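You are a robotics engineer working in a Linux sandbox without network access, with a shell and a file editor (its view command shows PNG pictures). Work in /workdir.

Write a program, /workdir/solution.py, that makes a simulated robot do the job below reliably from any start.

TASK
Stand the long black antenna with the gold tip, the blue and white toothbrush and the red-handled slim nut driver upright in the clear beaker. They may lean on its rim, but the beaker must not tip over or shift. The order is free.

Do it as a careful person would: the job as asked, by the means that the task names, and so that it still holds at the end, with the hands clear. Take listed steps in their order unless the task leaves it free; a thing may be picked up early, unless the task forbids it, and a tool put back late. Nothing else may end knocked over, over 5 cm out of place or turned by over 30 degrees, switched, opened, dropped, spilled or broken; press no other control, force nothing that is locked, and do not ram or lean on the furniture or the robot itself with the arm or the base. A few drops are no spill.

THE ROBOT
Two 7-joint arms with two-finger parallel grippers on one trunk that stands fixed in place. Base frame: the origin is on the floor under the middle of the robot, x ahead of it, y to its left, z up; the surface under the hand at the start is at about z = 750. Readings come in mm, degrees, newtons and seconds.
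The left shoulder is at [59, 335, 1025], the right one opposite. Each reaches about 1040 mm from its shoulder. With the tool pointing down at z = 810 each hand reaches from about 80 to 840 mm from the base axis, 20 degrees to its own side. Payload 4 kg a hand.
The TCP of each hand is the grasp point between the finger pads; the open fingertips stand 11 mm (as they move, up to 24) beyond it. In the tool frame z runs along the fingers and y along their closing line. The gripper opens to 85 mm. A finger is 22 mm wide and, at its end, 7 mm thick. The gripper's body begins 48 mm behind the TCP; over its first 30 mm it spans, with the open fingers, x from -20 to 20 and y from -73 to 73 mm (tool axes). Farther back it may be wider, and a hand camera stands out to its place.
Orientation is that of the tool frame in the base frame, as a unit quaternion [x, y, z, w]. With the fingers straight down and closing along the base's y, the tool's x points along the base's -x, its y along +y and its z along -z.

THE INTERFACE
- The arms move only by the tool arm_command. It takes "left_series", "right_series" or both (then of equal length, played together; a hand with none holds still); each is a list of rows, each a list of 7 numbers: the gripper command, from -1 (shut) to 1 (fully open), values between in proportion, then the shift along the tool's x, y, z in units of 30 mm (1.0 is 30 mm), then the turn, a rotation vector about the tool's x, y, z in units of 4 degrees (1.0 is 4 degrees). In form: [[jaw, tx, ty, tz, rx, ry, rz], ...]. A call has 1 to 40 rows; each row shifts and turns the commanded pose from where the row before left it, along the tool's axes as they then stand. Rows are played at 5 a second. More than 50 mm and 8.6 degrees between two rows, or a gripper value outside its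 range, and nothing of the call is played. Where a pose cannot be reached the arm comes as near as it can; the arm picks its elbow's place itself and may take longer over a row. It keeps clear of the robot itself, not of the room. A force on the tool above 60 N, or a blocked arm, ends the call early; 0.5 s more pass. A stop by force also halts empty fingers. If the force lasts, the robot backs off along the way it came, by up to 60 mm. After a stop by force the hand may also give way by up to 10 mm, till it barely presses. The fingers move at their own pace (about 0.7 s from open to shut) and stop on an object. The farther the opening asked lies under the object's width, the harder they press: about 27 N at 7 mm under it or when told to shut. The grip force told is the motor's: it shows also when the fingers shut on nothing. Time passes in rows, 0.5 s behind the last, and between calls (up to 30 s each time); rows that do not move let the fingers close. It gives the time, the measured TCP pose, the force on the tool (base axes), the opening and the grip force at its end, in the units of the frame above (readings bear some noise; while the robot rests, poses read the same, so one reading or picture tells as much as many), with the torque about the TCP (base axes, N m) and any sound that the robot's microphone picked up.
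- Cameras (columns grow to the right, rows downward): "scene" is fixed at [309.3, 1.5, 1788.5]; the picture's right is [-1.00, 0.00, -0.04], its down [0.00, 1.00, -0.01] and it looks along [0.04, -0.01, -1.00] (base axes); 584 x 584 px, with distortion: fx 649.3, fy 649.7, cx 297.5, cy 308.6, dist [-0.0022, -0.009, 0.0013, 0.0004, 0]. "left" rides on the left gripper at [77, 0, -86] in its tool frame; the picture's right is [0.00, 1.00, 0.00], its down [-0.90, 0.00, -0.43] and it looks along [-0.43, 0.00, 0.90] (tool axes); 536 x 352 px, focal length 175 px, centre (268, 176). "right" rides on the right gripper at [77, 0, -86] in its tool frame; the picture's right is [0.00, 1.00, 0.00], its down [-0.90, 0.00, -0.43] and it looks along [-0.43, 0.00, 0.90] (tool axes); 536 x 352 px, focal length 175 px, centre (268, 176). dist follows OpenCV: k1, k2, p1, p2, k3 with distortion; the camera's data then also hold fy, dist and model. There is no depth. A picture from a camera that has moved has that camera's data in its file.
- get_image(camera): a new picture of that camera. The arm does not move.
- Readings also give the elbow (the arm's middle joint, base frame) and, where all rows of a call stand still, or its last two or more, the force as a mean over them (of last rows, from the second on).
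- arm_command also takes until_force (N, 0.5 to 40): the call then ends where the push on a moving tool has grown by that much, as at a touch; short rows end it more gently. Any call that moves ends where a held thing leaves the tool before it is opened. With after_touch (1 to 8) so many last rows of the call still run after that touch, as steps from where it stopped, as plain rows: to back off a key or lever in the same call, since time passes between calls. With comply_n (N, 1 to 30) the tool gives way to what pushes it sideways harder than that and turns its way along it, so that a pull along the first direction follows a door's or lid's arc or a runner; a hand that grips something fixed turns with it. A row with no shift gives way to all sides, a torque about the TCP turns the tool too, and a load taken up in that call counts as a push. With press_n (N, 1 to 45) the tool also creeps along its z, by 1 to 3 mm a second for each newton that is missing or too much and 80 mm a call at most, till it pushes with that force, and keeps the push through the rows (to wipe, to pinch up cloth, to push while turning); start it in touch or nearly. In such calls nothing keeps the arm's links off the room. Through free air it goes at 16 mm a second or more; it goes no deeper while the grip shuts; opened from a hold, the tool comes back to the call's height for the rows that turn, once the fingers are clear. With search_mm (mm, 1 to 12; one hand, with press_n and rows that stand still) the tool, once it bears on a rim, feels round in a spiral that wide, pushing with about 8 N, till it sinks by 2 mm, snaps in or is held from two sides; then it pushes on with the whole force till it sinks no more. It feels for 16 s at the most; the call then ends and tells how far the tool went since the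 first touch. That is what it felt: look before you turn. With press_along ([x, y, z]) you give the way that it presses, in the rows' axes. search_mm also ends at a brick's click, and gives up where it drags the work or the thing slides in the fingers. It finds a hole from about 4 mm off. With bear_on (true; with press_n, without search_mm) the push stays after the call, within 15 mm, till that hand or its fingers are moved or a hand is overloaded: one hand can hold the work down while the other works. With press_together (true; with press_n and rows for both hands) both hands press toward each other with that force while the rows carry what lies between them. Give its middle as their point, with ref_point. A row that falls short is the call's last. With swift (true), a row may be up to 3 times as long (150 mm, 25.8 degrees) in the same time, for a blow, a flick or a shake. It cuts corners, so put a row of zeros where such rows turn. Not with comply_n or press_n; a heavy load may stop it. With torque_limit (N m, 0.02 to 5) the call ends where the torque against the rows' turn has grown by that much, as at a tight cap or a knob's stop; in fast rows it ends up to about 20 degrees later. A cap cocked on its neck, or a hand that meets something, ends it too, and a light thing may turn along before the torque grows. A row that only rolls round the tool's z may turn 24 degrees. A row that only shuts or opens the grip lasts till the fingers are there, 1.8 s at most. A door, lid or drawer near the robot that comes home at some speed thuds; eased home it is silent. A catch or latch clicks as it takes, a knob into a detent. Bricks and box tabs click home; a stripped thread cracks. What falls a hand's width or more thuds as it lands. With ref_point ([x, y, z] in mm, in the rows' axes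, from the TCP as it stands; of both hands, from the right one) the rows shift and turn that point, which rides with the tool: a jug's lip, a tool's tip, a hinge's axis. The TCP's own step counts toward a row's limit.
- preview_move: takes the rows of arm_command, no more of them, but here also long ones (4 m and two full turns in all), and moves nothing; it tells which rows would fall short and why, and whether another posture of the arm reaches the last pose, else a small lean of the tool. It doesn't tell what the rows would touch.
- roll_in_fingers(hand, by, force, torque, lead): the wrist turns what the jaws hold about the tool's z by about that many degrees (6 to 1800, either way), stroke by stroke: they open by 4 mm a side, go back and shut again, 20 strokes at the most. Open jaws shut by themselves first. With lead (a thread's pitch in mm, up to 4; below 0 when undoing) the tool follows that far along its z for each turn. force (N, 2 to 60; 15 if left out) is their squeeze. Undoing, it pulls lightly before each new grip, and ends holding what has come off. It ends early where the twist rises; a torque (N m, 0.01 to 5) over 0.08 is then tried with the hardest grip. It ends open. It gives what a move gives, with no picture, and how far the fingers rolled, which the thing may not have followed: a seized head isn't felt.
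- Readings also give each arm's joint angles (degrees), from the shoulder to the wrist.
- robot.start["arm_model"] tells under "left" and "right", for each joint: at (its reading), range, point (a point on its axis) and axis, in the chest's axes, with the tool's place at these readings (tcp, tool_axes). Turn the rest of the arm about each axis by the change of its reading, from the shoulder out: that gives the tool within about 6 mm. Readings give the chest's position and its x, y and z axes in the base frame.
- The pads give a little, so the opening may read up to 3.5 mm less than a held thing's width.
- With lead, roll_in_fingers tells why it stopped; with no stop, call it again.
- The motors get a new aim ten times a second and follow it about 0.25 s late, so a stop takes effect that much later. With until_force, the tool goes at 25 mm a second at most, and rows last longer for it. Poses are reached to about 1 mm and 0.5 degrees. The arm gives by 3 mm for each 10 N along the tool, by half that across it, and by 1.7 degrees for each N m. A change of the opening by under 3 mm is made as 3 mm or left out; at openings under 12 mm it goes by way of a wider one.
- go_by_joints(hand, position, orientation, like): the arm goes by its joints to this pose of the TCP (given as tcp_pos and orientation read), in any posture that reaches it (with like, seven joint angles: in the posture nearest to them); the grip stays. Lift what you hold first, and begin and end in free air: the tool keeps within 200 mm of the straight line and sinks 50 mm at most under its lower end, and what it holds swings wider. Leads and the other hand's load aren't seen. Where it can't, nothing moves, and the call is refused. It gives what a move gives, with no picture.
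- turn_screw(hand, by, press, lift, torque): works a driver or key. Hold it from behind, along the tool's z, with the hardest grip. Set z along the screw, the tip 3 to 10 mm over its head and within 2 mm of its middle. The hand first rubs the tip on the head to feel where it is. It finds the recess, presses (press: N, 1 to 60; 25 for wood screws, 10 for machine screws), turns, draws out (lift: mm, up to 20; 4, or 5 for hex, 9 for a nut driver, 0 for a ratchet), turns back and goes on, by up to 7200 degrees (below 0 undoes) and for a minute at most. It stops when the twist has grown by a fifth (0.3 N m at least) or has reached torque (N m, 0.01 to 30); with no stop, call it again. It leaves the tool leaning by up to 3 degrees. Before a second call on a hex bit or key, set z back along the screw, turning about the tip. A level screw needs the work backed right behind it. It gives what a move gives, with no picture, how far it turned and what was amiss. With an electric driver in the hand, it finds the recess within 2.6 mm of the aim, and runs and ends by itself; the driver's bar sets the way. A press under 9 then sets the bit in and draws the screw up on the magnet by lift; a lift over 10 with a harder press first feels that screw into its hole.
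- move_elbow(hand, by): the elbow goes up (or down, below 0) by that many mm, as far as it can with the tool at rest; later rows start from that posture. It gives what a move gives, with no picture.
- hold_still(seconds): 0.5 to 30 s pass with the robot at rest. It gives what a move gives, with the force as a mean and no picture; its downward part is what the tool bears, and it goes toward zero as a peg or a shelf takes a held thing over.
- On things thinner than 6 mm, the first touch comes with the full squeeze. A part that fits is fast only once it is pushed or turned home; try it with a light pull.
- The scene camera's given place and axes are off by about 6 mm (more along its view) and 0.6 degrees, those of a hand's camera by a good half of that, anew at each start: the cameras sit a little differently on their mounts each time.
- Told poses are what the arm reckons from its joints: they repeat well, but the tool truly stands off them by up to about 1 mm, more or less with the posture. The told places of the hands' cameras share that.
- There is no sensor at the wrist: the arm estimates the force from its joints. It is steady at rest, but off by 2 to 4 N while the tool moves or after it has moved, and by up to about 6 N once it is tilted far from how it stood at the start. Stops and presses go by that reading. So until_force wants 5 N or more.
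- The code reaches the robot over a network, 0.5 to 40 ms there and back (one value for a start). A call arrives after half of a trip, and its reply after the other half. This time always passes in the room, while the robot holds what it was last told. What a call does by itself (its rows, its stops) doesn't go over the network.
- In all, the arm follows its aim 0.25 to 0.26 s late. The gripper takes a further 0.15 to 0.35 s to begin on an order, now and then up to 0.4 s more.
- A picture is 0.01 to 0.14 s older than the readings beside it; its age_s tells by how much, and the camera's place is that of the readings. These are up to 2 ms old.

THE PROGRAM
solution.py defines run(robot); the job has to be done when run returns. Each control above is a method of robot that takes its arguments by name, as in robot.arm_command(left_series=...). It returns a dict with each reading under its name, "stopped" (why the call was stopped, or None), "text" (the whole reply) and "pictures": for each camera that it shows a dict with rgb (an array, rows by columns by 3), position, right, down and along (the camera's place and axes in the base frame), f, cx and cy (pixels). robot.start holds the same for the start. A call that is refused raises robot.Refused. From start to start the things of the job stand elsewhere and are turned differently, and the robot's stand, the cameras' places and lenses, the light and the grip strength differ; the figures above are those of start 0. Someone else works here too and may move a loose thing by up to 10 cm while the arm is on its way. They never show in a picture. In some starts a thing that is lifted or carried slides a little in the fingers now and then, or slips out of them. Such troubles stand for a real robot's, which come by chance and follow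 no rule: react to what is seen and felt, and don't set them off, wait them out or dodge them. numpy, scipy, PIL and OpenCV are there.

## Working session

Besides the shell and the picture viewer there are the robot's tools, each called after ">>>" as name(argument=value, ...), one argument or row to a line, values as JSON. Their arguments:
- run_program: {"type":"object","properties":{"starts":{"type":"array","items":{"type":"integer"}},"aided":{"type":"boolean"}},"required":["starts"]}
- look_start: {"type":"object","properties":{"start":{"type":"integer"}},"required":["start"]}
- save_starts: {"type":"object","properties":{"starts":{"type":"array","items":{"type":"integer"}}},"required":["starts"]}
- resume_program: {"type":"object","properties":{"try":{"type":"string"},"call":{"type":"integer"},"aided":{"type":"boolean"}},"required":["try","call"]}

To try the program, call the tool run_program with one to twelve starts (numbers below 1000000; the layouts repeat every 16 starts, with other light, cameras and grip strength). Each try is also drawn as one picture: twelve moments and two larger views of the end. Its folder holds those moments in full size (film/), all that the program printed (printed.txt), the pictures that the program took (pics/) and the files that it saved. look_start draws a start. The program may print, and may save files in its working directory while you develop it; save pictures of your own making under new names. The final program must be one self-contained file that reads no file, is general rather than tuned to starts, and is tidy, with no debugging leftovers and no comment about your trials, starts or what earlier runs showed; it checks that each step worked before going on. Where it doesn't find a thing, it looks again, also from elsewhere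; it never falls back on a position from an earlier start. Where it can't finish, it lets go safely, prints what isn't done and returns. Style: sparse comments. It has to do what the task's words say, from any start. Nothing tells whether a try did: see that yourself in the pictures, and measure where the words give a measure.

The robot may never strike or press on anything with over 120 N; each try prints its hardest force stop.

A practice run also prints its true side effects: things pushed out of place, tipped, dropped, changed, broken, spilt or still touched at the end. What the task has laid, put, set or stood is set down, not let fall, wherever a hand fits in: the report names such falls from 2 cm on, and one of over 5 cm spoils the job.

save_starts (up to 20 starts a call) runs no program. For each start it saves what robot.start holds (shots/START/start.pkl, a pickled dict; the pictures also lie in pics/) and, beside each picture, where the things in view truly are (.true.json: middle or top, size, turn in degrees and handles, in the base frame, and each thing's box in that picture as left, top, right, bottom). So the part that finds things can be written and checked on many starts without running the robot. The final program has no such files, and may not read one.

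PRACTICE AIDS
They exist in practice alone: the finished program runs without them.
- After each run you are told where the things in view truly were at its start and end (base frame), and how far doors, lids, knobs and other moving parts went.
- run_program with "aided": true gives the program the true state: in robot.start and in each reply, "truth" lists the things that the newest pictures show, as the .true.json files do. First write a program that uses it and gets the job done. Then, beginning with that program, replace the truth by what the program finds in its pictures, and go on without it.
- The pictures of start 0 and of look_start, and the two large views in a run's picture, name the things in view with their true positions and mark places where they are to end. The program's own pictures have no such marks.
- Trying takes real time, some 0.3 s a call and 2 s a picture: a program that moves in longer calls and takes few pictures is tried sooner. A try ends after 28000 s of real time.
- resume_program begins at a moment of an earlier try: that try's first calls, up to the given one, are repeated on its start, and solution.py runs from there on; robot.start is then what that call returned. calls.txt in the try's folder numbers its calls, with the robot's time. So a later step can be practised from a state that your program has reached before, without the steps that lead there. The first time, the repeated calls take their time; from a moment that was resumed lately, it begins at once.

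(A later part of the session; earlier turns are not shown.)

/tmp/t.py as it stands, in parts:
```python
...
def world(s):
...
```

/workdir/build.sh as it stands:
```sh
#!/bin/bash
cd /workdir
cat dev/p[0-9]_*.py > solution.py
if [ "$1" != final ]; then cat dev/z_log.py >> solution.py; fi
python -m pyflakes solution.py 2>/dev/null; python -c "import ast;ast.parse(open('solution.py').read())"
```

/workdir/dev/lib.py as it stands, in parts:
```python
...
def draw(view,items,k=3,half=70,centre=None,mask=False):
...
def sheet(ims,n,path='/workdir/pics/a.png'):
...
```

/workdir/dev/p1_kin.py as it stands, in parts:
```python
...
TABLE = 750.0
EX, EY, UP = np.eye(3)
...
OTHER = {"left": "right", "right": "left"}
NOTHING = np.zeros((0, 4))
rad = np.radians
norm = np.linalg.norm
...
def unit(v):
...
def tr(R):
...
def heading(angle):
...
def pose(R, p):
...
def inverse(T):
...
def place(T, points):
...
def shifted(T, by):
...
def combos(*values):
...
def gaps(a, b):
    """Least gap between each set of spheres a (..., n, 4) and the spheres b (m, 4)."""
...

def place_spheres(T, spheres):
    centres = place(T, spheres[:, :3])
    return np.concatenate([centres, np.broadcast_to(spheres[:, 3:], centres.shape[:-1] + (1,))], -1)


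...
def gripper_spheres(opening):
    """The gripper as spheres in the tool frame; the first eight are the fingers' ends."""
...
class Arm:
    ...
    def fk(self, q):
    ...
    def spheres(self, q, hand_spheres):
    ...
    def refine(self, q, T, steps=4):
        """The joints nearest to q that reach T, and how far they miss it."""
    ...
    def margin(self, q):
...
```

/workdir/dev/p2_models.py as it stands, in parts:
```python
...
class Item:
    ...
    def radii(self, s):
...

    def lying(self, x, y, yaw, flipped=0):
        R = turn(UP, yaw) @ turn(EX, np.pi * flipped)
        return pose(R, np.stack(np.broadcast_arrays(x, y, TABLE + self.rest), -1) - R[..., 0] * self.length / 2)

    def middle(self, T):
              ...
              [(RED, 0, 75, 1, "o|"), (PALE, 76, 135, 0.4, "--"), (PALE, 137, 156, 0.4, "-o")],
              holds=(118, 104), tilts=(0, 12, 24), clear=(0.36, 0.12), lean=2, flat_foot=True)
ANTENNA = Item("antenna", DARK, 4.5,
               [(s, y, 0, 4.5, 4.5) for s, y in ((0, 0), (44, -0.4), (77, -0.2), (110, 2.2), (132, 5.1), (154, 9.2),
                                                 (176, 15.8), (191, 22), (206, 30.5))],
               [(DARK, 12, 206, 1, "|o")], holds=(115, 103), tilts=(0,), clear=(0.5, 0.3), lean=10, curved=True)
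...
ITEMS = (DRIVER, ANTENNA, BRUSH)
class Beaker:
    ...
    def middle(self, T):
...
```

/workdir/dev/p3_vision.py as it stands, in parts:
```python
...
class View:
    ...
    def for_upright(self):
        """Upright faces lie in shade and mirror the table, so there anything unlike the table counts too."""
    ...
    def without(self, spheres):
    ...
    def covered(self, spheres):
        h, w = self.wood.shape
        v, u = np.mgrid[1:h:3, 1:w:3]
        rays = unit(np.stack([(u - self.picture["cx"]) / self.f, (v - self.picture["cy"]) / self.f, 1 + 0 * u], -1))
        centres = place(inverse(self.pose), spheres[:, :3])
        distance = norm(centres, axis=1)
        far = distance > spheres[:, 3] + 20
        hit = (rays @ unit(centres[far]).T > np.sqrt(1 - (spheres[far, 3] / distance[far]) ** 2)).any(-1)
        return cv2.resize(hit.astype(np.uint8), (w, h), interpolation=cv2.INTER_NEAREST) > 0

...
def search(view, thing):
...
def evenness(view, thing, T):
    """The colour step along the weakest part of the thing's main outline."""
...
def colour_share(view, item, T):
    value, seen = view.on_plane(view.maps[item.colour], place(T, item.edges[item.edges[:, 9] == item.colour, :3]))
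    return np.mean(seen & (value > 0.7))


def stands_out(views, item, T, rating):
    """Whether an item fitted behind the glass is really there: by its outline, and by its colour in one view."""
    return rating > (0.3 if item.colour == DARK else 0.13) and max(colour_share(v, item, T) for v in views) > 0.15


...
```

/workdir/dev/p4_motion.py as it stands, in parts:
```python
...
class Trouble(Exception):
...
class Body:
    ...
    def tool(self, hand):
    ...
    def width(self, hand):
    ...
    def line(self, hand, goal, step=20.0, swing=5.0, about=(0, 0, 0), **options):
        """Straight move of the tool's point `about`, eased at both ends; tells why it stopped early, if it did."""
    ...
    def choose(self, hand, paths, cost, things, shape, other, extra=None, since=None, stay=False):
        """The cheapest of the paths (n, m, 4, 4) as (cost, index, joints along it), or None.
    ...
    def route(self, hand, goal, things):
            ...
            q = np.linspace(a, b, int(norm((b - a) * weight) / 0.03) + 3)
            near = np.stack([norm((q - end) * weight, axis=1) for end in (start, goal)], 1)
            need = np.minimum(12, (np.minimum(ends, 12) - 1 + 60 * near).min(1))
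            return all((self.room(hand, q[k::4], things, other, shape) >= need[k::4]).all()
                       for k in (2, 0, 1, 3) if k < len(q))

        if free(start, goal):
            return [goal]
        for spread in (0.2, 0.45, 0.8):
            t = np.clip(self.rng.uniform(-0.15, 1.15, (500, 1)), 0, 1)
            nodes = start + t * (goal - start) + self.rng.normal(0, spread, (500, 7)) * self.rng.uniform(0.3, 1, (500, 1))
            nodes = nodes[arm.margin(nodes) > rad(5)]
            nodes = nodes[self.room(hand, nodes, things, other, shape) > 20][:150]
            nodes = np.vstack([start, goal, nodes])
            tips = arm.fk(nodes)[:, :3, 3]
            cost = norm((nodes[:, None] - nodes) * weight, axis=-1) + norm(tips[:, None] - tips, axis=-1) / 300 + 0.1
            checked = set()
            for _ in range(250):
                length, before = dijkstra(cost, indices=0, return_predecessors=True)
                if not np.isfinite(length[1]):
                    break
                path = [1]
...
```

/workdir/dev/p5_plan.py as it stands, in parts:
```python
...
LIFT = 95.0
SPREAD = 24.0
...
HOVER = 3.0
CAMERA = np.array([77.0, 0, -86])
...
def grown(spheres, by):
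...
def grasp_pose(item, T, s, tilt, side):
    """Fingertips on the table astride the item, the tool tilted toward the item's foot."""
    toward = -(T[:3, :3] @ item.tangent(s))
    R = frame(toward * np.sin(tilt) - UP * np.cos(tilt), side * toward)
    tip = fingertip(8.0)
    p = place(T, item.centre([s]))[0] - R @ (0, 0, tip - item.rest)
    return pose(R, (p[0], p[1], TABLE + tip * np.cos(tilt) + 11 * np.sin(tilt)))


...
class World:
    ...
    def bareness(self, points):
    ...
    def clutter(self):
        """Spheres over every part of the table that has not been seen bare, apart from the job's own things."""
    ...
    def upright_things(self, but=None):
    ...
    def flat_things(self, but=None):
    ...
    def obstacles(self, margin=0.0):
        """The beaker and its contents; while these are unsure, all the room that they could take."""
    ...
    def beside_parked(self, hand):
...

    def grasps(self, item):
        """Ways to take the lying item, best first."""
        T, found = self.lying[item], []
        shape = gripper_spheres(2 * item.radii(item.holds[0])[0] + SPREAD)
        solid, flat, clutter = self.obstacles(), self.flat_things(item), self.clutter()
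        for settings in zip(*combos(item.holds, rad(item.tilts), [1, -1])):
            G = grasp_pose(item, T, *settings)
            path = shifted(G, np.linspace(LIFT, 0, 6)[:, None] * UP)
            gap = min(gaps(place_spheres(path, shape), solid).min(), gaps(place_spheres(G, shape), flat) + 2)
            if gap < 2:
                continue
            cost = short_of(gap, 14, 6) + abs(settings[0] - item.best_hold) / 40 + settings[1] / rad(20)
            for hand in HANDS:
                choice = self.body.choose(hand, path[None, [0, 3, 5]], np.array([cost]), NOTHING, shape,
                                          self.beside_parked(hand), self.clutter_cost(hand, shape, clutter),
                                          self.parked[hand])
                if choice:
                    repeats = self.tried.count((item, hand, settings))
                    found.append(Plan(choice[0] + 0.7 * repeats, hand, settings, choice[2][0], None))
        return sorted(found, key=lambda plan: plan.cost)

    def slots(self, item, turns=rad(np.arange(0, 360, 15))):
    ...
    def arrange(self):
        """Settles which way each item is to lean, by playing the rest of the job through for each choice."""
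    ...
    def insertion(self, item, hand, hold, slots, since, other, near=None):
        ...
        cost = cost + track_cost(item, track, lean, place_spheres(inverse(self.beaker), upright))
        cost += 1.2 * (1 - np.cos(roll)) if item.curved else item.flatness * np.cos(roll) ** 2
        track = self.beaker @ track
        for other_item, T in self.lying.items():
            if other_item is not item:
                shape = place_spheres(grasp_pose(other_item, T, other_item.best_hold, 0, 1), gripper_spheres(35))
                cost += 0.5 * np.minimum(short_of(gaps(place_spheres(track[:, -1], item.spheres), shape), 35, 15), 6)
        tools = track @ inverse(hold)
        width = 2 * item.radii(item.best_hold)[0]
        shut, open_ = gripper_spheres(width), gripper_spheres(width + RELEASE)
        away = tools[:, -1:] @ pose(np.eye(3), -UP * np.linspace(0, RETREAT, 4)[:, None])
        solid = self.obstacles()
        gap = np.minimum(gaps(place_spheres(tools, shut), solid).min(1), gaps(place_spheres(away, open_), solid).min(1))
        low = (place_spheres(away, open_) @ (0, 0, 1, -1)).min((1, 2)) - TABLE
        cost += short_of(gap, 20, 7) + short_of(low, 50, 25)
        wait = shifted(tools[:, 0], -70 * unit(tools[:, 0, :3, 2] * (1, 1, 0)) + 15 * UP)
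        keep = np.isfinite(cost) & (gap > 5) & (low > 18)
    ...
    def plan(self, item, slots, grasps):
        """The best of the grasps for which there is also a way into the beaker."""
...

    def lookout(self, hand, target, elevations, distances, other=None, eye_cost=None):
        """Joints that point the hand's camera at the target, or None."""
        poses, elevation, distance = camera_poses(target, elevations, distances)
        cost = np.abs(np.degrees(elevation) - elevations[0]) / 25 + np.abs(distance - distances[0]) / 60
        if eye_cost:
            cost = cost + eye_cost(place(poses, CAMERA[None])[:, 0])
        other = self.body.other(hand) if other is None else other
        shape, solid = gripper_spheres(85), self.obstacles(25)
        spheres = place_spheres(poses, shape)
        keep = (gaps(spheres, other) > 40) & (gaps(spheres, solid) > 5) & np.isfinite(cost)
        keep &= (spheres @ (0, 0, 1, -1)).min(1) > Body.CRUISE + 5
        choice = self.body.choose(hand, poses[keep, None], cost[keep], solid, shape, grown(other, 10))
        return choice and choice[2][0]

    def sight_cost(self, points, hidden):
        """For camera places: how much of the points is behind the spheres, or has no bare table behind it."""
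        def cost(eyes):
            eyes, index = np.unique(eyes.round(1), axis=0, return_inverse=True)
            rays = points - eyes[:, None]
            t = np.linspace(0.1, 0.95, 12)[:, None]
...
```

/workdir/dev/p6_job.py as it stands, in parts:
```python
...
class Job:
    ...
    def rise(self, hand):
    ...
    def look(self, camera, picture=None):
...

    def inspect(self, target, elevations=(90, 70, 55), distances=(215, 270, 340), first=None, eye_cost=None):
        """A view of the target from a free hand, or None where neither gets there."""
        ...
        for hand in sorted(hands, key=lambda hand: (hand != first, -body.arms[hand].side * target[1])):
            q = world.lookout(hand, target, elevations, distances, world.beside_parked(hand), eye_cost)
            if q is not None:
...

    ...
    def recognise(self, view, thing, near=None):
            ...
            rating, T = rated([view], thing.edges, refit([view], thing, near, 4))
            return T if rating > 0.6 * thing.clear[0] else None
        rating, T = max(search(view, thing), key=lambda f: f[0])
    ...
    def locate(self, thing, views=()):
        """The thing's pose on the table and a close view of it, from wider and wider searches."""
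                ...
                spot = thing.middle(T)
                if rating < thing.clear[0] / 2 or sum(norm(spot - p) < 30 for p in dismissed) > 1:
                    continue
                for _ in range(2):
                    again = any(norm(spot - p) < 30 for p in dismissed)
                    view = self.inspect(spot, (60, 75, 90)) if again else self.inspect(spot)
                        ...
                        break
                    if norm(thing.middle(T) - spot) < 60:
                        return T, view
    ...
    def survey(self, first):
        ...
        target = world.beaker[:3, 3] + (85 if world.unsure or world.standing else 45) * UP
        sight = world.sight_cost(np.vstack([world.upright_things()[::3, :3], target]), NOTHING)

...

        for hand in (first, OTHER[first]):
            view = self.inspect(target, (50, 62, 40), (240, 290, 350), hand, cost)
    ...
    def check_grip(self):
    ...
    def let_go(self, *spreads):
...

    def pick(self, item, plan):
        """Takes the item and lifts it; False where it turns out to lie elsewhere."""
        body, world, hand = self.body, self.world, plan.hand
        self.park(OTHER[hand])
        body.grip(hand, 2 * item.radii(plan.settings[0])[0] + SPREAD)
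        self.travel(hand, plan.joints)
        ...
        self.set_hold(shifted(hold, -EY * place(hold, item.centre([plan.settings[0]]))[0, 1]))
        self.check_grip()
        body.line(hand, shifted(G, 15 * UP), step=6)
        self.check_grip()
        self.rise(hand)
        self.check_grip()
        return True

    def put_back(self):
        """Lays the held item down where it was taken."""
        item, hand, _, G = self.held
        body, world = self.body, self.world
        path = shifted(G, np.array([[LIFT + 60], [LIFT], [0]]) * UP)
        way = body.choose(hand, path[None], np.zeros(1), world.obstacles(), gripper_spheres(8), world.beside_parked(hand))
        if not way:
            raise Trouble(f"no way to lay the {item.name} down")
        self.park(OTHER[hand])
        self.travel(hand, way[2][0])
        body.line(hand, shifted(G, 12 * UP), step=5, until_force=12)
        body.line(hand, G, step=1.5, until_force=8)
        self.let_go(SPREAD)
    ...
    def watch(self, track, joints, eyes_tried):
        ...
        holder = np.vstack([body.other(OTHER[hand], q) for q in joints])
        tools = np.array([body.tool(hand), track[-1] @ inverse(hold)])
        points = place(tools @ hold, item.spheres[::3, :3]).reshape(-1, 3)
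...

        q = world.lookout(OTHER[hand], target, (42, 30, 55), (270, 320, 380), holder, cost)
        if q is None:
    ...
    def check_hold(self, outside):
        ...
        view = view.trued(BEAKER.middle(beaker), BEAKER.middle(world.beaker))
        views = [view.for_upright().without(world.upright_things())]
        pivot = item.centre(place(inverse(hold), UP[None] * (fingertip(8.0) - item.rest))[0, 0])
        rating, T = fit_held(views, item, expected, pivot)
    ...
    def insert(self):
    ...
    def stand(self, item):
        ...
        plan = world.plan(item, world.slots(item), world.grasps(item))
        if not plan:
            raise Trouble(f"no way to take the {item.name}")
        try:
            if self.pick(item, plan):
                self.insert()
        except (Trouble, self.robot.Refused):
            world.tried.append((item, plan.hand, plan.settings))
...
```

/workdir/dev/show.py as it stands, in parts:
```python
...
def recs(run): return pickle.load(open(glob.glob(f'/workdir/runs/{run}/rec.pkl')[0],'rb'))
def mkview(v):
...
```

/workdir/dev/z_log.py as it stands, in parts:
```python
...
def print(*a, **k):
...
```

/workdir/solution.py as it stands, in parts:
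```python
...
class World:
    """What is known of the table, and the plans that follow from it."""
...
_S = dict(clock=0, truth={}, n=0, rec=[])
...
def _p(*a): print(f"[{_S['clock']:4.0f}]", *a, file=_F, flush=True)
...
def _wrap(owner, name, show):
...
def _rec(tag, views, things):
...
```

View /workdir/pics/a.png

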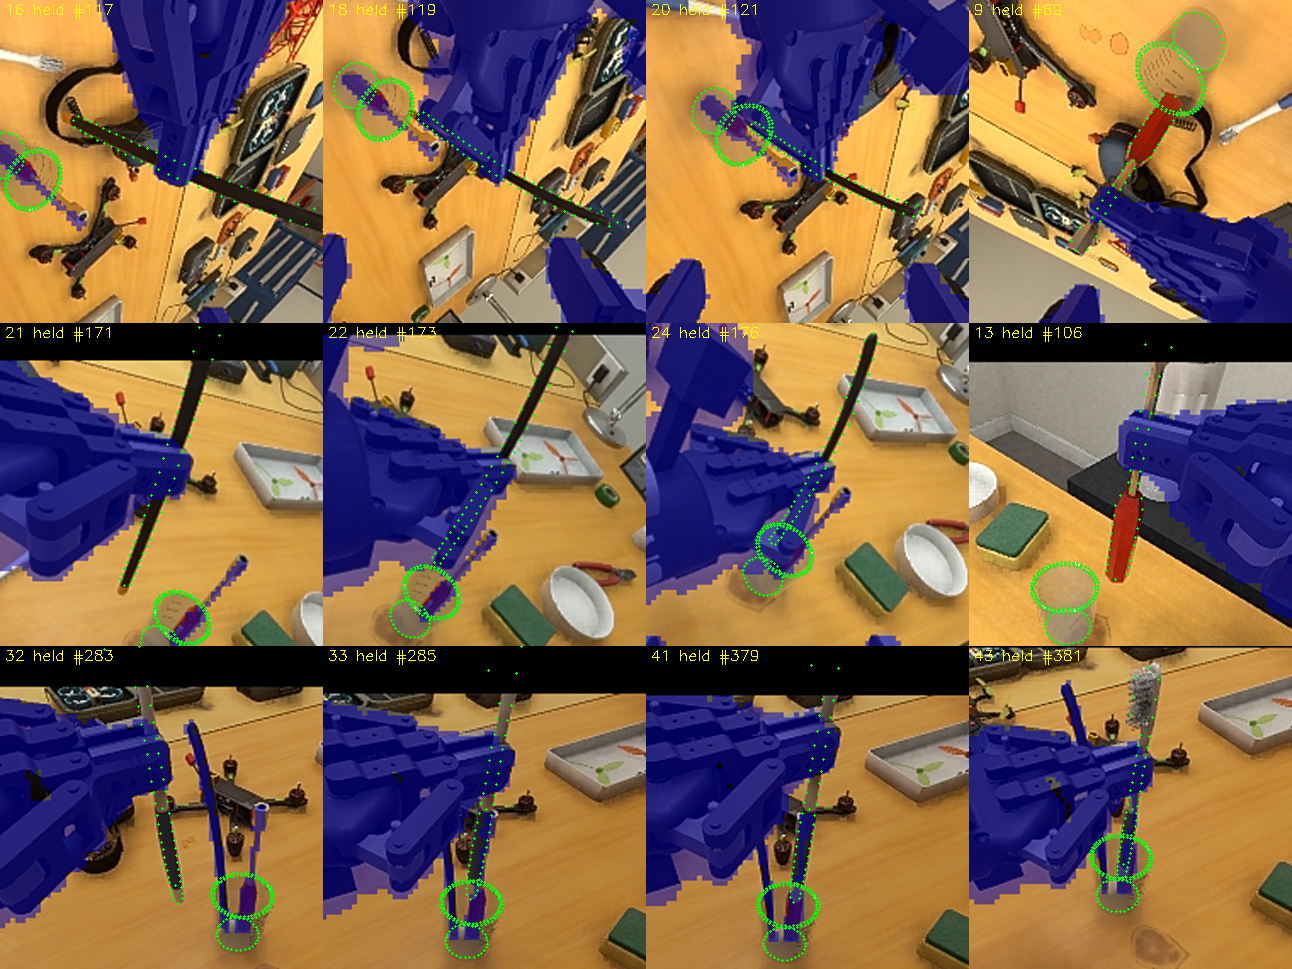

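```bash
cd /workdir && cat > dev/ed.py <<'EOF'
def sub(p, pairs):
    p='/workdir/dev/'+p; s=open(p).read()
    for a,b in pairs:
        assert s.count(a)==1,(p,s.count(a),a)
        s=s.replace(a,b)
    open(p,'w').write(s)
def block(p,start,end,new):
    p='/workdir/dev/'+p; s=open(p).read(); assert s.count(start)==1,(s.count(start),start)
    i=s.index(start); j=s.index(end,i+len(start)) if end else len(s)
    open(p,'w').write(s[:i]+new+s[j:])
EOF
python - <<'EOF'
exec(open('/workdir/dev/ed.py').read())
block('p5_plan.py','    def sight_cost(',None,'''    def sight_cost(self, tools, points, hidden):
        """For tool poses: how much of the points their camera would miss, or see against anything but bare table."""
        eyes = place(tools, CAMERA[None])
        rays = unit(points - eyes)
        x, y, z = np.moveaxis(rays @ tools[:, :3, :3], -1, 0)
        missed = (x > 0.28 * z) | (x < -0.65 * z) | (np.abs(y) > 1.1 * z) | in_line(rays, hidden[:, :3] - eyes, hidden[:, 3])
        behind = eyes + rays * (TABLE - eyes[..., 2:]) / np.minimum(rays[..., 2:], -0.01)
        return 7 * missed.mean(1) + 2.5 * (1 - self.bareness(behind).mean(1))
''')
sub('p5_plan.py',[
("def lookout(self, hand, target, elevations, distances, other=None, eye_cost=None):","def lookout(self, hand, target, elevations, distances, other, extra=None):"),
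('''        if eye_cost:
            cost = cost + eye_cost(place(poses, CAMERA[None])[:, 0])
        other = self.body.other(hand) if other is None else other
''','''        cost = cost + extra(poses) if extra else cost
'''),
(" & np.isfinite(cost)\n        keep &= (spheres","\n        keep &= (spheres"),
('''settings[1] / rad(20)
''','''settings[1] / rad(20)
            cost += 2 * (1 - self.bareness(place(G, shape[:4, :3] + (0, 0, 5))).mean())
'''),
])
sub('p1_kin.py',[('''def place_spheres(''','''def in_line(rays, centres, radii):
    """Which of the unit rays (..., n, 3) pass through one of the spheres, whose centres are given from the eye."""
    edge = np.sqrt(np.maximum(1 - (radii / norm(centres, axis=-1)) ** 2, 0))
    return (rays @ tr(unit(centres)) > edge[..., None, :]).any(-1)


def place_spheres(''')])
sub('p3_vision.py',[('''        distance = norm(centres, axis=1)
        far = distance > spheres[:, 3] + 20
        hit = (rays @ unit(centres[far]).T > np.sqrt(1 - (spheres[far, 3] / distance[far]) ** 2)).any(-1)
''','''        far = norm(centres, axis=1) > spheres[:, 3] + 20
        hit = in_line(rays, centres[far], spheres[far, 3])
'''),("(value > 0.7))","(value > 0.65))"),("for v in views) > 0.15","for v in views) > 0.1")])
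sub('p4_motion.py',[('''        for spread in (0.2, 0.45, 0.8):
''','''        back, up = (v[1:, None] for v in combos([0, 50, 110], [0, 50, 110]))
        escapes = [arm.refine(np.tile(q, (len(up), 1)), shifted(T, up * UP - back * T[:3, 2]))[0]
                   for q, T in ((start, arm.fk(start)), (goal, arm.fk(goal)))]
        escapes = [q for q in np.vstack(escapes) if arm.margin(q) > rad(3)]
        for spread in (0.2, 0.45, 0.8, 0.3, 0.6):
'''),("np.vstack([start, goal, nodes])","np.vstack([start, goal, *escapes, nodes])")])
block('p6_job.py','''        sight = world.sight_cost(np.vstack(''','''        for hand in (first''','''
        def cost(tools):
            way = unit((place(tools, CAMERA[None])[:, 0] - target) * (1, 1, 0))
            total = sum(4 * (way @ unit((view.pose[:3, 3] - target) * (1, 1, 0))) ** 2 for view in views)
            sights = [world.sight_cost(tools, place(world.beaker @ T, item.spheres[8::2, :3]), world.upright_things(item))
                      for item, T in world.standing.items()]
            return total + np.mean(sights or [world.sight_cost(tools, target[None], NOTHING)], 0)

''')
block('p6_job.py','''        tools = np.array([body.tool(hand), track[-1]''','''        q = world.lookout(OTHER''','''        stages = np.array([body.tool(hand) @ hold, track[0], track[2]])
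        points, holders = place(stages, item.spheres[::2, :3]), stages @ inverse(hold)
        hidden = [grown(np.vstack([place_spheres(T, gripper_spheres(8)), world.upright_things()]), 4) for T in holders]
        target = points.mean((0, 1)) - 45 * UP

        def cost(tools):
            eyes = place(tools, CAMERA[None])[:, 0]
            askew = 1 - np.abs(unit((eyes - target) * (1, 1, 0)) @ holders[1, :3, 1])
            sight = np.mean([world.sight_cost(tools, *stage) for stage in zip(points, hidden)], 0)
            return sight + 2 * askew + sum(norm(eyes - eye, axis=1) < 100 for eye in eyes_tried)

''')
sub('p6_job.py',[("first=None, eye_cost=None):","first=None, cost=None):"),("world.beside_parked(hand), eye_cost)","world.beside_parked(hand), cost)"),
('''        views = [view.for_upright().without(world.upright_things())]
''','''        things = world.upright_things()
        in_front = (things[:, :2] - item.middle(expected)[:2]) @ unit(view.pose[:2, 3] - world.beaker[:2, 3]) > 0
        views = [view.for_upright().without(things[in_front])]
'''),("(42, 30, 55), (270, 320, 380)","(40, 28, 52), (280, 330, 390)")])
EOF
./build.sh; cat > /tmp/t6.py <<'EOF'
import sys; seed=int(sys.argv[1]); sys.argv=['x']
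exec(open('/tmp/t.py').read().split("if __name__")[0])
rng=np.random.default_rng(seed)
for s in range(seed%2,16,2):
    W=world(s); L0=dict(W.lying); W.arrange(); res=[]
    for it in ITEMS:
        p0=W.plan(it,W.slots(it),W.grasps(it)); T0=W.lying[it]; n=0
        while n<8:
            d=heading(rng.uniform(0,6.3))*rng.uniform(40,100); c=it.middle(T0)+d
            T=it.lying(c[0],c[1],np.arctan2(T0[1,0],T0[0,0])+rng.normal(0,.4))
            sp=place_spheres(T,it.spheres)
            if gaps(sp,np.vstack([W.obstacles(),W.flat_things(it)]))<8 or sp[:,0].min()<200: continue
            n+=1; W.lying[it]=T; g=W.grasps(it); p=W.plan(it,W.slots(it),g)
            if not p or p.cost>10: res.append(f"{it.name[:3]} {p and round(p.cost)} at{c[:2].round()} gap{gaps(sp,W.obstacles()):.0f} {''.join(x.hand[0] for x in g)}")
        W.standing[it]=inverse(W.beaker)@shifted(p0.track[-1],-HOVER*UP); del W.lying[it]
    print(s,W.beaker[:2,3],res,flush=True)
EOF
export OMP_NUM_THREADS=1; (timeout 560 python /tmp/t6.py 0 > /tmp/o1 2>&1 &) ; timeout 560 python /tmp/t6.py 1; sleep 10; cat /tmp/o1
```

```text
1 [413. -16.] ['ant 11 at[463. 388.] gap331 llll']
3 [ 513. -434.] []
5 [ 334. -245.] []
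7 [ 344. -146.] ['too None at[ 448. -124.] gap68 ']
9 [ 432. -197.] ['nut None at[206. 367.] gap501 ']
11 [ 517. -248.] ['too 11 at[227.  61.] gap307 rrrrrrllllll']
13 [362.  16.] ['too None at[511.   2.] gap21 ']
0 [333. -63.] []
2 [429. -93.] []
4 [ 602. -115.] ['ant 11 at[351. 345.] gap435 llll', 'too None at[561. -35.] gap49 ']
6 [ 588. -127.] ['nut None at[540. -74.] gap28 ']
8 [ 665. -174.] ['nut None at[743. 106.] gap185 ', 'nut None at[755.  97.] gap177 ', 'ant None at[808. 346.] gap436 ', 'ant None at[783. 351.] gap402 ', 'ant None at[781. 415.] gap483 ']
10 [421. -62.] []
12 [ 388. -222.] []
```

```bash
cd /workdir && python - <<'EOF'
exec(open('/workdir/dev/ed.py').read())
sub('p5_plan.py',[
("11 * np.sin(tilt)","11 * abs(np.sin(tilt))"),
('''    def grasps(self, item):
        """Ways to take the lying item, best first."""
        T, found = self.lying[item], []
        shape = gripper_spheres(2 * item.radii(item.holds[0])[0] + SPREAD)
''','''    def grasps(self, item, holds=None, tilts=None):
        """Ways to take the lying item, best first."""
        T, found = self.lying[item], []
'''),
('''combos(item.holds, rad(item.tilts), [1, -1])):
            G = grasp_pose(item, T, *settings)
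''','''combos(holds or item.holds, rad(tilts or item.tilts), [1, -1])):
            G, shape = grasp_pose(item, T, *settings), gripper_spheres(item.width(settings[0]) + SPREAD)
'''),
("+ settings[1] / rad(20)","+ abs(settings[1]) / rad(20)"),
("width = 2 * item.radii(item.best_hold)[0]","width = item.width(item.best_hold)"),
('''    def lookout(''','''    def drag(self, item):
        """For an item that cannot be taken as it lies: a grasp anywhere along it and a shift to a better place."""
        T, slots, solid, options = self.lying[item], self.slots(item), self.obstacles(), []
        grasps = self.grasps(item, range(12, int(item.length) - 10, 22), (0, 25, -25, 45, -45))
        things = np.vstack([solid, self.flat_things(item), self.clutter() - (0, 0, 38, 14)])
        trial = copy.copy(self)
        for way, distance in zip(*combos(rad(np.arange(0, 360, 45)), (50, 100))):
            steps = heading(way) * np.linspace(0, distance, 6)[:, None]
            swept = place_spheres(shifted(T, steps), item.spheres)
            gap = gaps(swept, things)
            if gap.min() < min(gap[0], 8) - 0.5 or swept[-1, :, 0].min() < 200:
                continue
            trial.lying = {**self.lying, item: shifted(T, steps[-1])}
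            after = trial.plan(item, slots, trial.grasps(item)[:3])
            cost = (after.cost if after else 30) + norm(swept[-1, :, :2].mean(0) - (430, 0)) / 200
            for grasp in grasps:
                path = shifted(grasp_pose(item, T, *grasp.settings), np.vstack([steps, steps[-1] + LIFT * UP]))
                shape, other = gripper_spheres(item.width(grasp.settings[0]) + SPREAD), self.beside_parked(grasp.hand)
                if gaps(place_spheres(path, shape), things).min() > 2 and self.body.choose(
                        grasp.hand, path[None], np.zeros(1), solid, shape, other, since=grasp.joints, stay=True):
                    options.append((cost + grasp.cost, grasp, steps[-1]))
                    break
        return min(options, key=lambda option: option[0])[1:] if options else (None, None)

    def lookout('''),
])
sub('p2_models.py',[('''    def lying(self''','''    def width(self, s):
        return 2 * self.radii(s)[0]

    def lying(self''')])
sub('p6_job.py',[
('''    def pick(self, item, plan):
        """Takes the item and lifts it; False where it turns out to lie elsewhere."""''','''    def pick(self, item, plan):
        """Closes the fingers on the lying item; False where it turns out to lie elsewhere."""'''),
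("2 * item.radii(plan.settings[0])[0] + SPREAD","item.width(plan.settings[0]) + SPREAD"),
('''        self.check_grip()
        body.line(hand, shifted(G, 15 * UP), step=6)
        self.check_grip()
        self.rise(hand)
        self.check_grip()
        return True
''','''        self.check_grip()
        return True

    def lift(self):
        _, hand, _, G = self.held
        self.body.line(hand, shifted(G, 15 * UP), step=6)
        self.check_grip()
        self.rise(hand)
        self.check_grip()

    def drag(self, by):
        item, hand, _, G = self.held
        for goal, step in ((2.5 * UP, 2), (by + 2.5 * UP, 5), (by + 0.5 * UP, 2)):
            if self.body.line(hand, shifted(G, goal), step, until_force=10):
                break
        self.let_go(SPREAD)
        self.rise(hand)
        self.world.lying[item] = self.locate(item, [self.look(hand)])[0]
'''),
('''        if not plan:
            raise Trouble(f"no way to take the {item.name}")
        try:
            if self.pick(item, plan):
                self.insert()
''','''        plan, by = (plan, None) if plan else world.drag(item)
        if not plan:
            del world.lying[item]
            raise Trouble(f"no way to take the {item.name}")
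        try:
            if not self.pick(item, plan):
                return
            if by is None:
                self.lift()
                self.insert()
            else:
                self.drag(by)
'''),
])
EOF
./build.sh; cat > /tmp/t7.py <<'EOF'
import sys; sys.argv=['x']
exec(open('/tmp/t.py').read().split("if __name__")[0])
for s,k,c in [(7,2,(448,-124)),(9,0,(206,367)),(13,2,(511,2)),(4,2,(561,-35)),(6,0,(540,-74)),(8,0,(755,97)),(8,1,(808,346)),(8,1,(783,351))]:
    W=world(s); W.arrange()
    for it in ITEMS[:k]:
        p=W.plan(it,W.slots(it),W.grasps(it)); W.standing[it]=inverse(W.beaker)@shifted(p.track[-1],-HOVER*UP); del W.lying[it]
    it=ITEMS[k]; T0=W.lying[it]; W.lying[it]=it.lying(*c,np.arctan2(T0[1,0],T0[0,0])); out=[]; t=time.time()
    for n in range(3):
        p=W.plan(it,W.slots(it),W.grasps(it))
        if p: out.append(f'plan {p.cost:.1f}'); break
        g,by=W.drag(it)
        if not g: out.append('NONE'); break
        out.append(f'drag {g.hand} {g.settings[0]} {np.degrees(g.settings[1]):.0f} c{g.cost:.1f} {by[:2].round()}'); W.lying[it]=shifted(W.lying[it],by)
    print(s,it.name,out,f'{time.time()-t:.0f}s',flush=True)
EOF
cat > /tmp/t8.py <<'EOF'
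import sys; sys.argv=['x']
exec(open('/workdir/dev/show.py').read().split("if __name__")[0])
ims=[]; out=[]
for run in sorted(glob.glob('/workdir/runs/013_*')):
    R=recs(run.split('/')[-1]); inside=set(); seen=set()
    for r in R:
        if r[0]=='survey': inside={n for n,_ in r[3]}
        if r[0] in('survey','recog'):
            for v in r[2]:
                if v[0] in seen: continue
                seen.add(v[0]); V=mkview(v)
                for it in ITEMS:
                    if it.name in inside:
                        q,T=max(search(V,it),key=lambda f:f[0]); out.append((q,evenness(V,it,T),it,V,T))
for it in ITEMS:
    o=sorted([x for x in out if x[2] is it],key=lambda x:-x[0]); print(it.name,len(o),[(round(x[0],2),round(float(x[1]),2),round(float(colour_share(x[3],it,x[4])),1)) for x in o[:8]])
    ims+=[draw(x[3],[(it.edges,x[4])],1.6,100,it.middle(x[4])) for x in o[:4]]
sheet(ims,4)
EOF
export OMP_NUM_THREADS=1; (timeout 560 python /tmp/t7.py > /tmp/o1 2>&1 &) ; timeout 560 python /tmp/t8.py; sleep 5; cat /tmp/o1
```

```text
nut driver 80 [(np.float64(0.41), 0.27, 0.6), (np.float64(0.4), 0.21, 1.0), (np.float64(0.39), 0.26, 0.6), (np.float64(0.38), 0.25, 0.6), (np.float64(0.37), 0.3, 0.5), (np.float64(0.37), 0.23, 0.7), (np.float64(0.37), 0.36, 0.0), (np.float64(0.36), 0.31, 0.3)]
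antenna 47 [(np.float64(0.59), 0.39, 1.0), (np.float64(0.57), 0.3, 1.0), (np.float64(0.57), 0.34, 1.0), (np.float64(0.56), 0.11, 1.0), (np.float64(0.54), 0.23, 1.0), (np.float64(0.53), 0.13, 1.0), (np.float64(0.52), 0.2, 0.9), (np.float64(0.52), 0.12, 1.0)]
toothbrush 10 [(np.float64(0.55), 0.16, 0.7), (np.float64(0.49), 0.14, 1.0), (np.float64(0.44), 0.24, 0.7), (np.float64(0.32), 0.01, 0.5), (np.float64(0.26), 0.0, 0.3), (np.float64(0.17), 0.01, 0.0), (np.float64(0.16), 0.0, 0.0), (np.float64(0.13), -0.01, 0.0)]
7 toothbrush ['drag right 144 25 c2.1 [  0. 100.]', 'plan 1.9'] 25s
9 nut driver ['drag left 78 -45 c4.9 [ 71. -71.]', 'plan 1.3'] 5s
13 toothbrush ['drag left 78 0 c1.5 [  0. 100.]', 'plan 2.0'] 19s
4 toothbrush ['plan 5.9'] 2s
6 nut driver ['plan 0.8'] 1s
8 nut driver ['drag right 78 -25 c3.0 [-100.    0.]', 'plan 0.9'] 3s
```

View /workdir/pics/a.png

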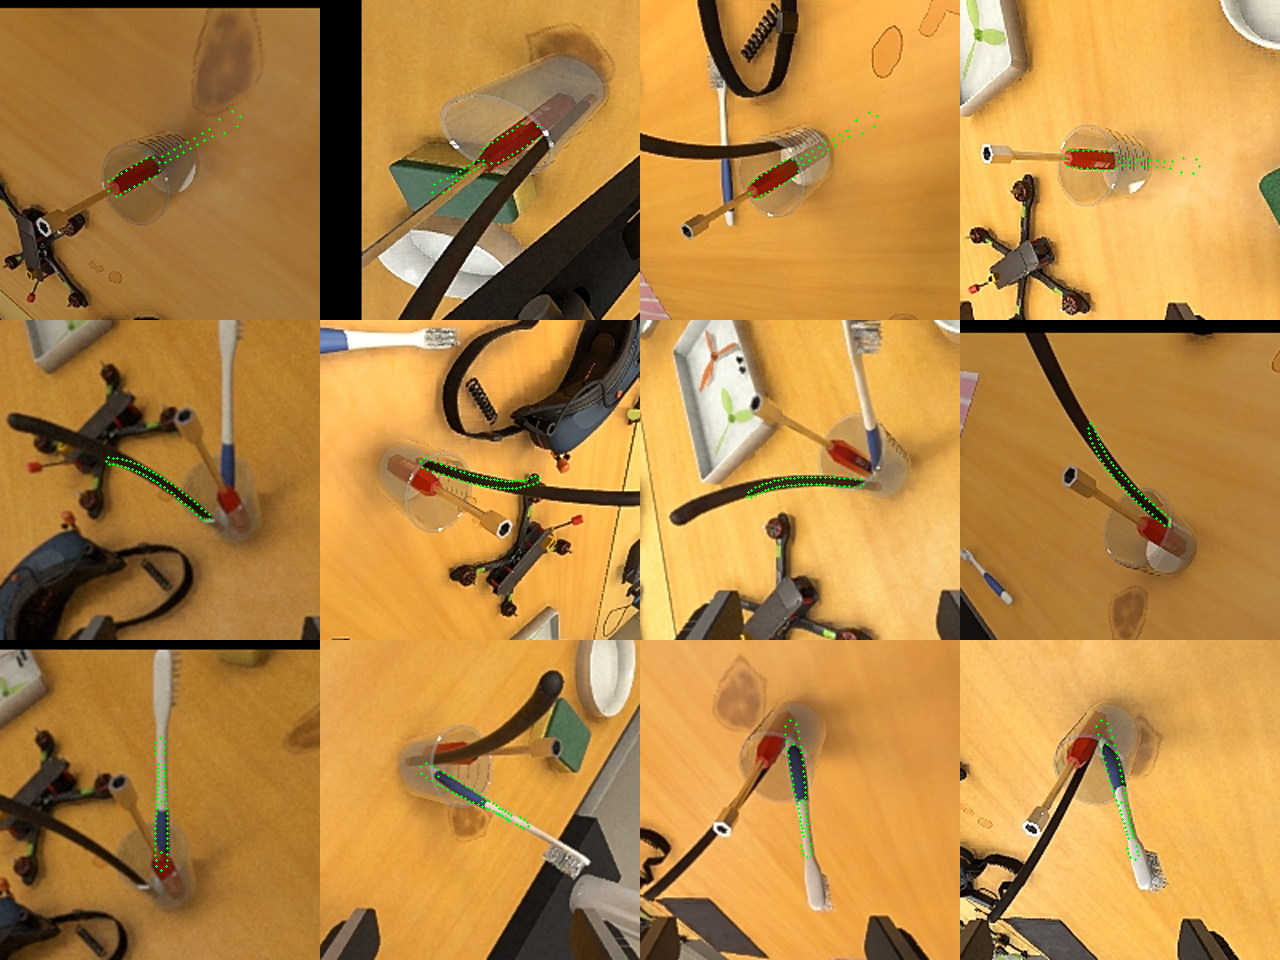

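```bash
cd /workdir && tail -2 /tmp/o1; python - <<'EOF'
s=open('/tmp/t8.py').read()
s=s.replace("inside={n for n,_ in r[3]}","inside={n for n,_ in r[3]}; sp=np.vstack([NOTHING]+[grown(place_spheres(T,TH[n].spheres),9) for n,T in r[3] if n!='beaker'])")
s=s.replace("V=mkview(v)","V=mkview(v).without(sp) if inside else None").replace("round(x[0],2)","round(float(x[0]),2)").replace("013_*","01[3]_*")
open('/tmp/t8.py','w').write(s)
EOF
export OMP_NUM_THREADS=1; timeout 560 python /tmp/t8.py
```

```text
8 nut driver ['drag right 78 -25 c3.0 [-100.    0.]', 'plan 0.9'] 3s
8 antenna ['drag left 166 25 c3.3 [-71. -71.]', 'plan 2.1'] 7s
nut driver 80 [(0.37, 0.36, 0.0), (0.36, 0.31, 0.3), (0.34, 0.29, 0.2), (0.33, 0.34, 0.7), (0.33, 0.26, 0.0), (0.33, 0.36, 0.0), (0.32, 0.28, 0.8), (0.32, 0.18, 0.6)]
antenna 47 [(0.5, 0.0, 0.8), (0.41, 0.19, 0.9), (0.41, 0.13, 1.0), (0.41, -0.01, 1.0), (0.39, -0.01, 1.0), (0.39, 0.0, 0.3), (0.38, -0.01, 1.0), (0.38, 0.0, 0.4)]
toothbrush 10 [(0.24, 0.0, 1.0), (0.17, 0.01, 0.0), (0.15, -0.01, 0.0), (0.14, -0.01, 0.0), (0.13, -0.01, 0.0), (0.13, 0.01, 0.0), (0.12, 0.0, 0.0), (0.1, -0.01, 0.0)]
```

View /workdir/pics/a.png

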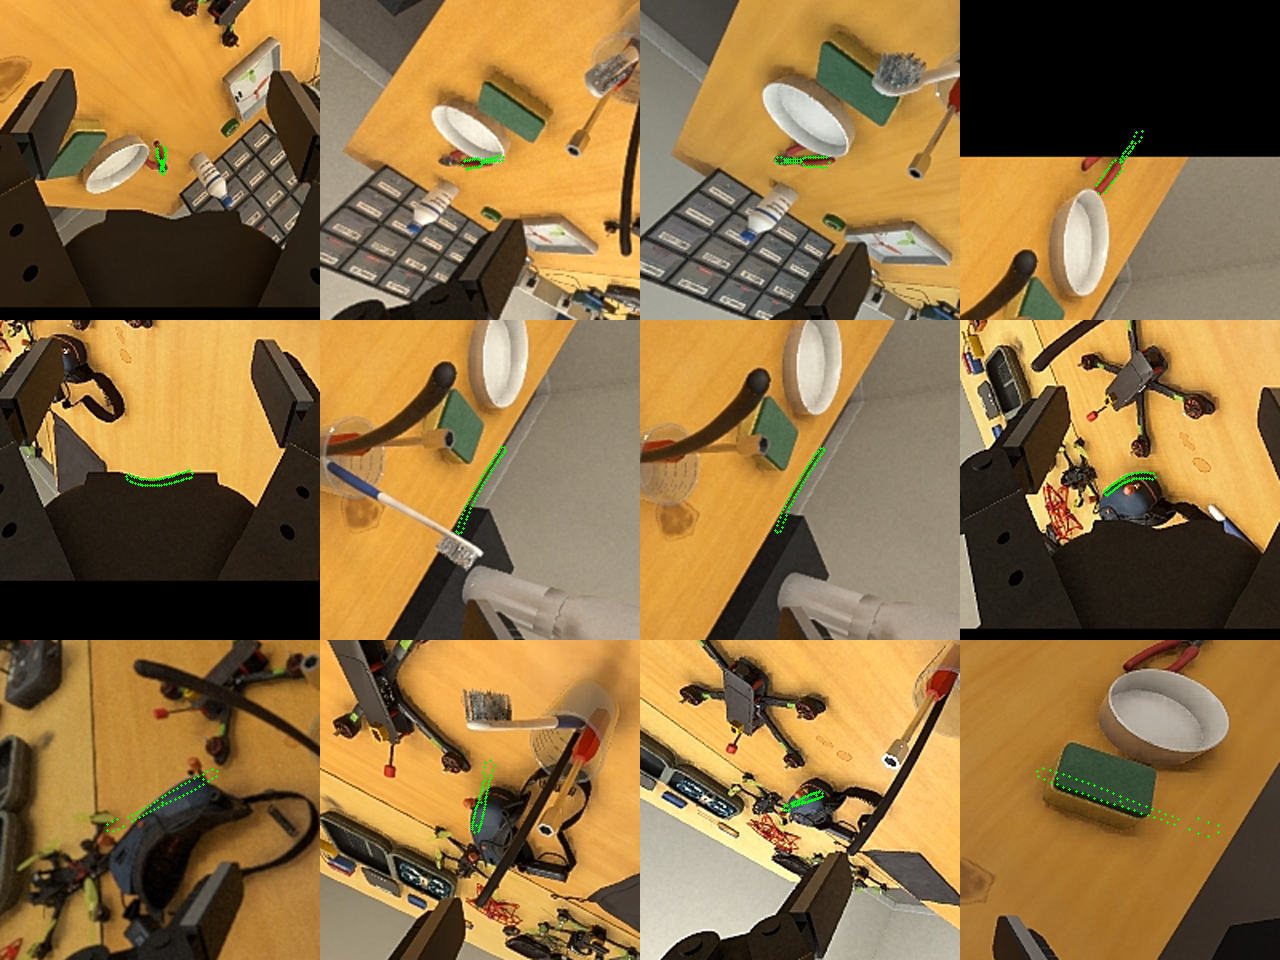

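```bash
cd /workdir && python - <<'EOF'
exec(open('/workdir/dev/ed.py').read())
sub('p2_models.py',[("tilts=(0, 12, 24), clear=(0.36, 0.12)","tilts=(0, 12, 24), clear=(0.45, 0.2)")])
sub('p6_job.py',[("0.6 * thing.clear[0]","0.5 * thing.clear[0]"),("rating < thing.clear[0] / 2 or","rating < 0.17 or"),
("                for _ in range(2):\n                    again","                for _ in range(3):\n                    again"),("- spot) < 60:","- spot) < 30:")])
EOF
cat > dev/exp5.py <<'EOF'

_once=set()
def _first(k):
    if k in _once: return False
    _once.add(k); return True
_ts=Job.take_stock
def _ts2(s,v):
    _ts(s,v)
    for p in ((372,-680),(700,-90),(715,-338)):
        view=s.inspect(np.array([*p,TABLE]))
        if view:
            for it in ITEMS:
                q,T=min(search(view,it),key=lambda f:norm(it.middle(f[1])[:2]-p)); _rec('false',[view],[(it,T)])
                _p('FALSE',p,it.name,round(q,2),round(float(evenness(view,it,T)),2),it.middle(T))
Job.take_stock=_ts2
_pl=World.plan
def _pl2(w,it,*a):
    if w is _S['job'].world and _first(('drag',it)): return None
    return _pl(w,it,*a)
World.plan=_pl2
_wrap(World,'drag',lambda r,w,it:f"{r[0] and r[0][:3]} {r[1]}")
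_ch=Job.check_hold
def _ch2(s,outside):
    r=_ch(s,outside)
    if not outside and _first(('hold',s.held.item)):
        if s.held.item is ANTENNA: return False
        raise Trouble('forced')
    return r
Job.check_hold=_ch2
EOF
./build.sh; cat dev/exp5.py >> solution.py
```

```text
(no output)
```

>>> run_program(
  starts=[2,13],
  aided=true,
)

```text
start 2: the program ran to its end; ended at 965 s after 464 calls; force stops 0; side effects: none; picture: runs/014_start2/film.png
truly, at the start (base frame, mm): toothbrush middle [402.0, 83.0, 758.0], turned 76.0 degrees; beaker middle [429.0, -93.0, 785.0], turned 153.0 degrees; nut driver middle [592.0, 25.0, 759.0], turned 64.0 degrees; long antenna middle [454.0, 268.0, 755.0], turned -161.0 degrees; front right bare motor middle [612.0, -284.0, 771.0], turned to -0.0 degrees (shut 0.0, open 360.0); third head strap link middle [670.0, -90.0, 762.0], turned to -0.0 degrees (shut -60.0, open 60.0); second head strap link middle [683.0, -119.0, 762.0], turned to -0.0 degrees (shut -60.0, open 60.0); fourth head strap link middle [691.0, -64.0, 762.0], turned to -0.0 degrees (shut -60.0, open 60.0)
truly, at the end (base frame, mm): toothbrush middle [404.0, -109.0, 833.0], turned -149.0 degrees; beaker middle [429.0, -93.0, 785.0], turned 153.0 degrees; nut driver middle [422.0, -79.0, 831.0], turned 56.0 degrees; long antenna middle [473.0, -99.0, 856.0], turned 172.0 degrees; cleaning dish middle [340.0, -530.0, 763.0], turned 180.0 degrees; pliers middle [372.0, -680.0, 758.0], turned -100.0 degrees; dish cloth middle [399.0, 520.0, 751.0], its own corners [[534.0, 681.0, 751.0], [240.0, 654.0, 752.0], [262.0, 361.0, 751.0], [560.0, 383.0, 752.0]], 100% lying open; sponge middle [340.0, -380.0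, 766.0]; lid middle [440.0, -900.0, 893.0], turned 150.0 degrees; alcohol bottle middle [440.0, -900.0, 824.0], turned 150.0 degrees
truly, parts that move: front right bare motor turns from 0 (shut) to 360 (open) degrees: -0 at the start, -0 to -0 on the way, -0 at the end; third head strap link turns from -60 (shut) to 60 (open) degrees: -0 at the start, -0 to -0 on the way, -0 at the end; second head strap link turns from -60 (shut) to 60 (open) degrees: -0 at the start, -0 to -0 on the way, -0 at the end; fourth head strap link turns from -60 (shut) to 60 (open) degrees: -0 at the start, -0 to -0 on the way, -0 at the end; first head strap link turns from -60 (shut) to 60 (open) degrees: -0 at the start, -0 to -0 on the way, -0 at the end; fifth head strap link turns from -60 (shut) to 60 (open) degrees: -0 at the start, -0 to -0 on the way, -0 at the end; rear right bare motor turns from 0 (shut) to 360 (open) degrees: -0 at the start, -0 to -0 on the way, -0 at the end; sixth head strap link turns from -60 (shut) to 60 (open) degrees: -0 at the start, -0 to -0 on the way, -0 at the end
Setback: forced
Setback: forced
All three stand in the beaker.

start 13: the program ran to its end; ended at 931 s after 450 calls; force stops 0; side effects: none; picture: runs/014_start13/film.png
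truly, at the start (base frame, mm): toothbrush middle [588.0, 42.0, 758.0], turned -180.0 degrees; beaker middle [362.0, 16.0, 785.0], turned 75.0 degrees; nut driver middle [375.0, 313.0, 759.0], turned -175.0 degrees; long antenna middle [586.0, 256.0, 755.0], turned -143.0 degrees; front right bare motor middle [612.0, -234.0, 771.0], turned to -0.0 degrees (shut 0.0, open 360.0); third head strap link middle [670.0, -39.0, 762.0], turned to -0.0 degrees (shut -60.0, open 60.0); second head strap link middle [683.0, -68.0, 762.0], turned to -0.0 degrees (shut -60.0, open 60.0); fourth head strap link middle [691.0, -13.0, 762.0], turned to -0.0 degrees (shut -60.0, open 60.0); dish cloth middle [399.0, 570.0, 751.0], its own corners [[533.0, 731.0, 751.0], [239.0, 704.0, 752.0], [262.0, 411.0, 751.0], [560.0, 434.0, 752.0]], 100% lying open; first head strap link middle [709.0, -84.0, 762.0], turned to -0.0 degrees (shut -60.0, open 60.0); spiral cable wrap middle [708.0, -52.0, 756.0], turned 112.0 degrees; sponge middle [340.0, -330.0, 766.0]; fifth head strap link middle [726.0, -7.0, 762.0], turned to -0.0 degrees (shut -60.0, open 60.0)
truly, at the end (base frame, mm): toothbrush middle [338.0, 43.0, 842.0], turned 138.0 degrees; beaker middle [362.0, 16.0, 785.0], turned 75.0 degrees; nut driver middle [363.0, 3.0, 831.0], turned -83.0 degrees; long antenna middle [407.0, 24.0, 855.0], turned -164.0 degrees; pliers middle [372.0, -630.0, 758.0], turned -100.0 degrees; cleaning dish middle [340.0, -480.0, 763.0], turned -180.0 degrees; dish cloth middle [399.0, 570.0, 751.0], its own corners [[533.0, 731.0, 751.0], [239.0, 704.0, 752.0], [262.0, 411.0, 751.0], [560.0, 434.0, 752.0]], 100% lying open; lid middle [440.0, -850.0, 893.0], turned 150.0 degrees; alcohol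 bottle middle [440.0, -850.0, 824.0], turned 150.0 degrees; sponge middle [340.0, -330.0, 766.0]
truly, parts that move: front right bare motor turns from 0 (shut) to 360 (open) degrees: -0 at the start, -0 to -0 on the way, -0 at the end; third head strap link turns from -60 (shut) to 60 (open) degrees: -0 at the start, -0 to -0 on the way, -0 at the end; second head strap link turns from -60 (shut) to 60 (open) degrees: -0 at the start, -0 to -0 on the way, -0 at the end; fourth head strap link turns from -60 (shut) to 60 (open) degrees: -0 at the start, -0 to -0 on the way, -0 at the end; first head strap link turns from -60 (shut) to 60 (open) degrees: -0 at the start, -0 to -0 on the way, -0 at the end; fifth head strap link turns from -60 (shut) to 60 (open) degrees: -0 at the start, -0 to -0 on the way, -0 at the end; front left bare motor turns from 0 (shut) to 360 (open) degrees: 0 at the start, 0 to 0 on the way, 0 at the end; rear right bare motor turns from 0 (shut) to 360 (open) degrees: -0 at the start, -0 to -0 on the way, -0 at the end
Setback: forced
Setback: forced
All three stand in the beaker.
```

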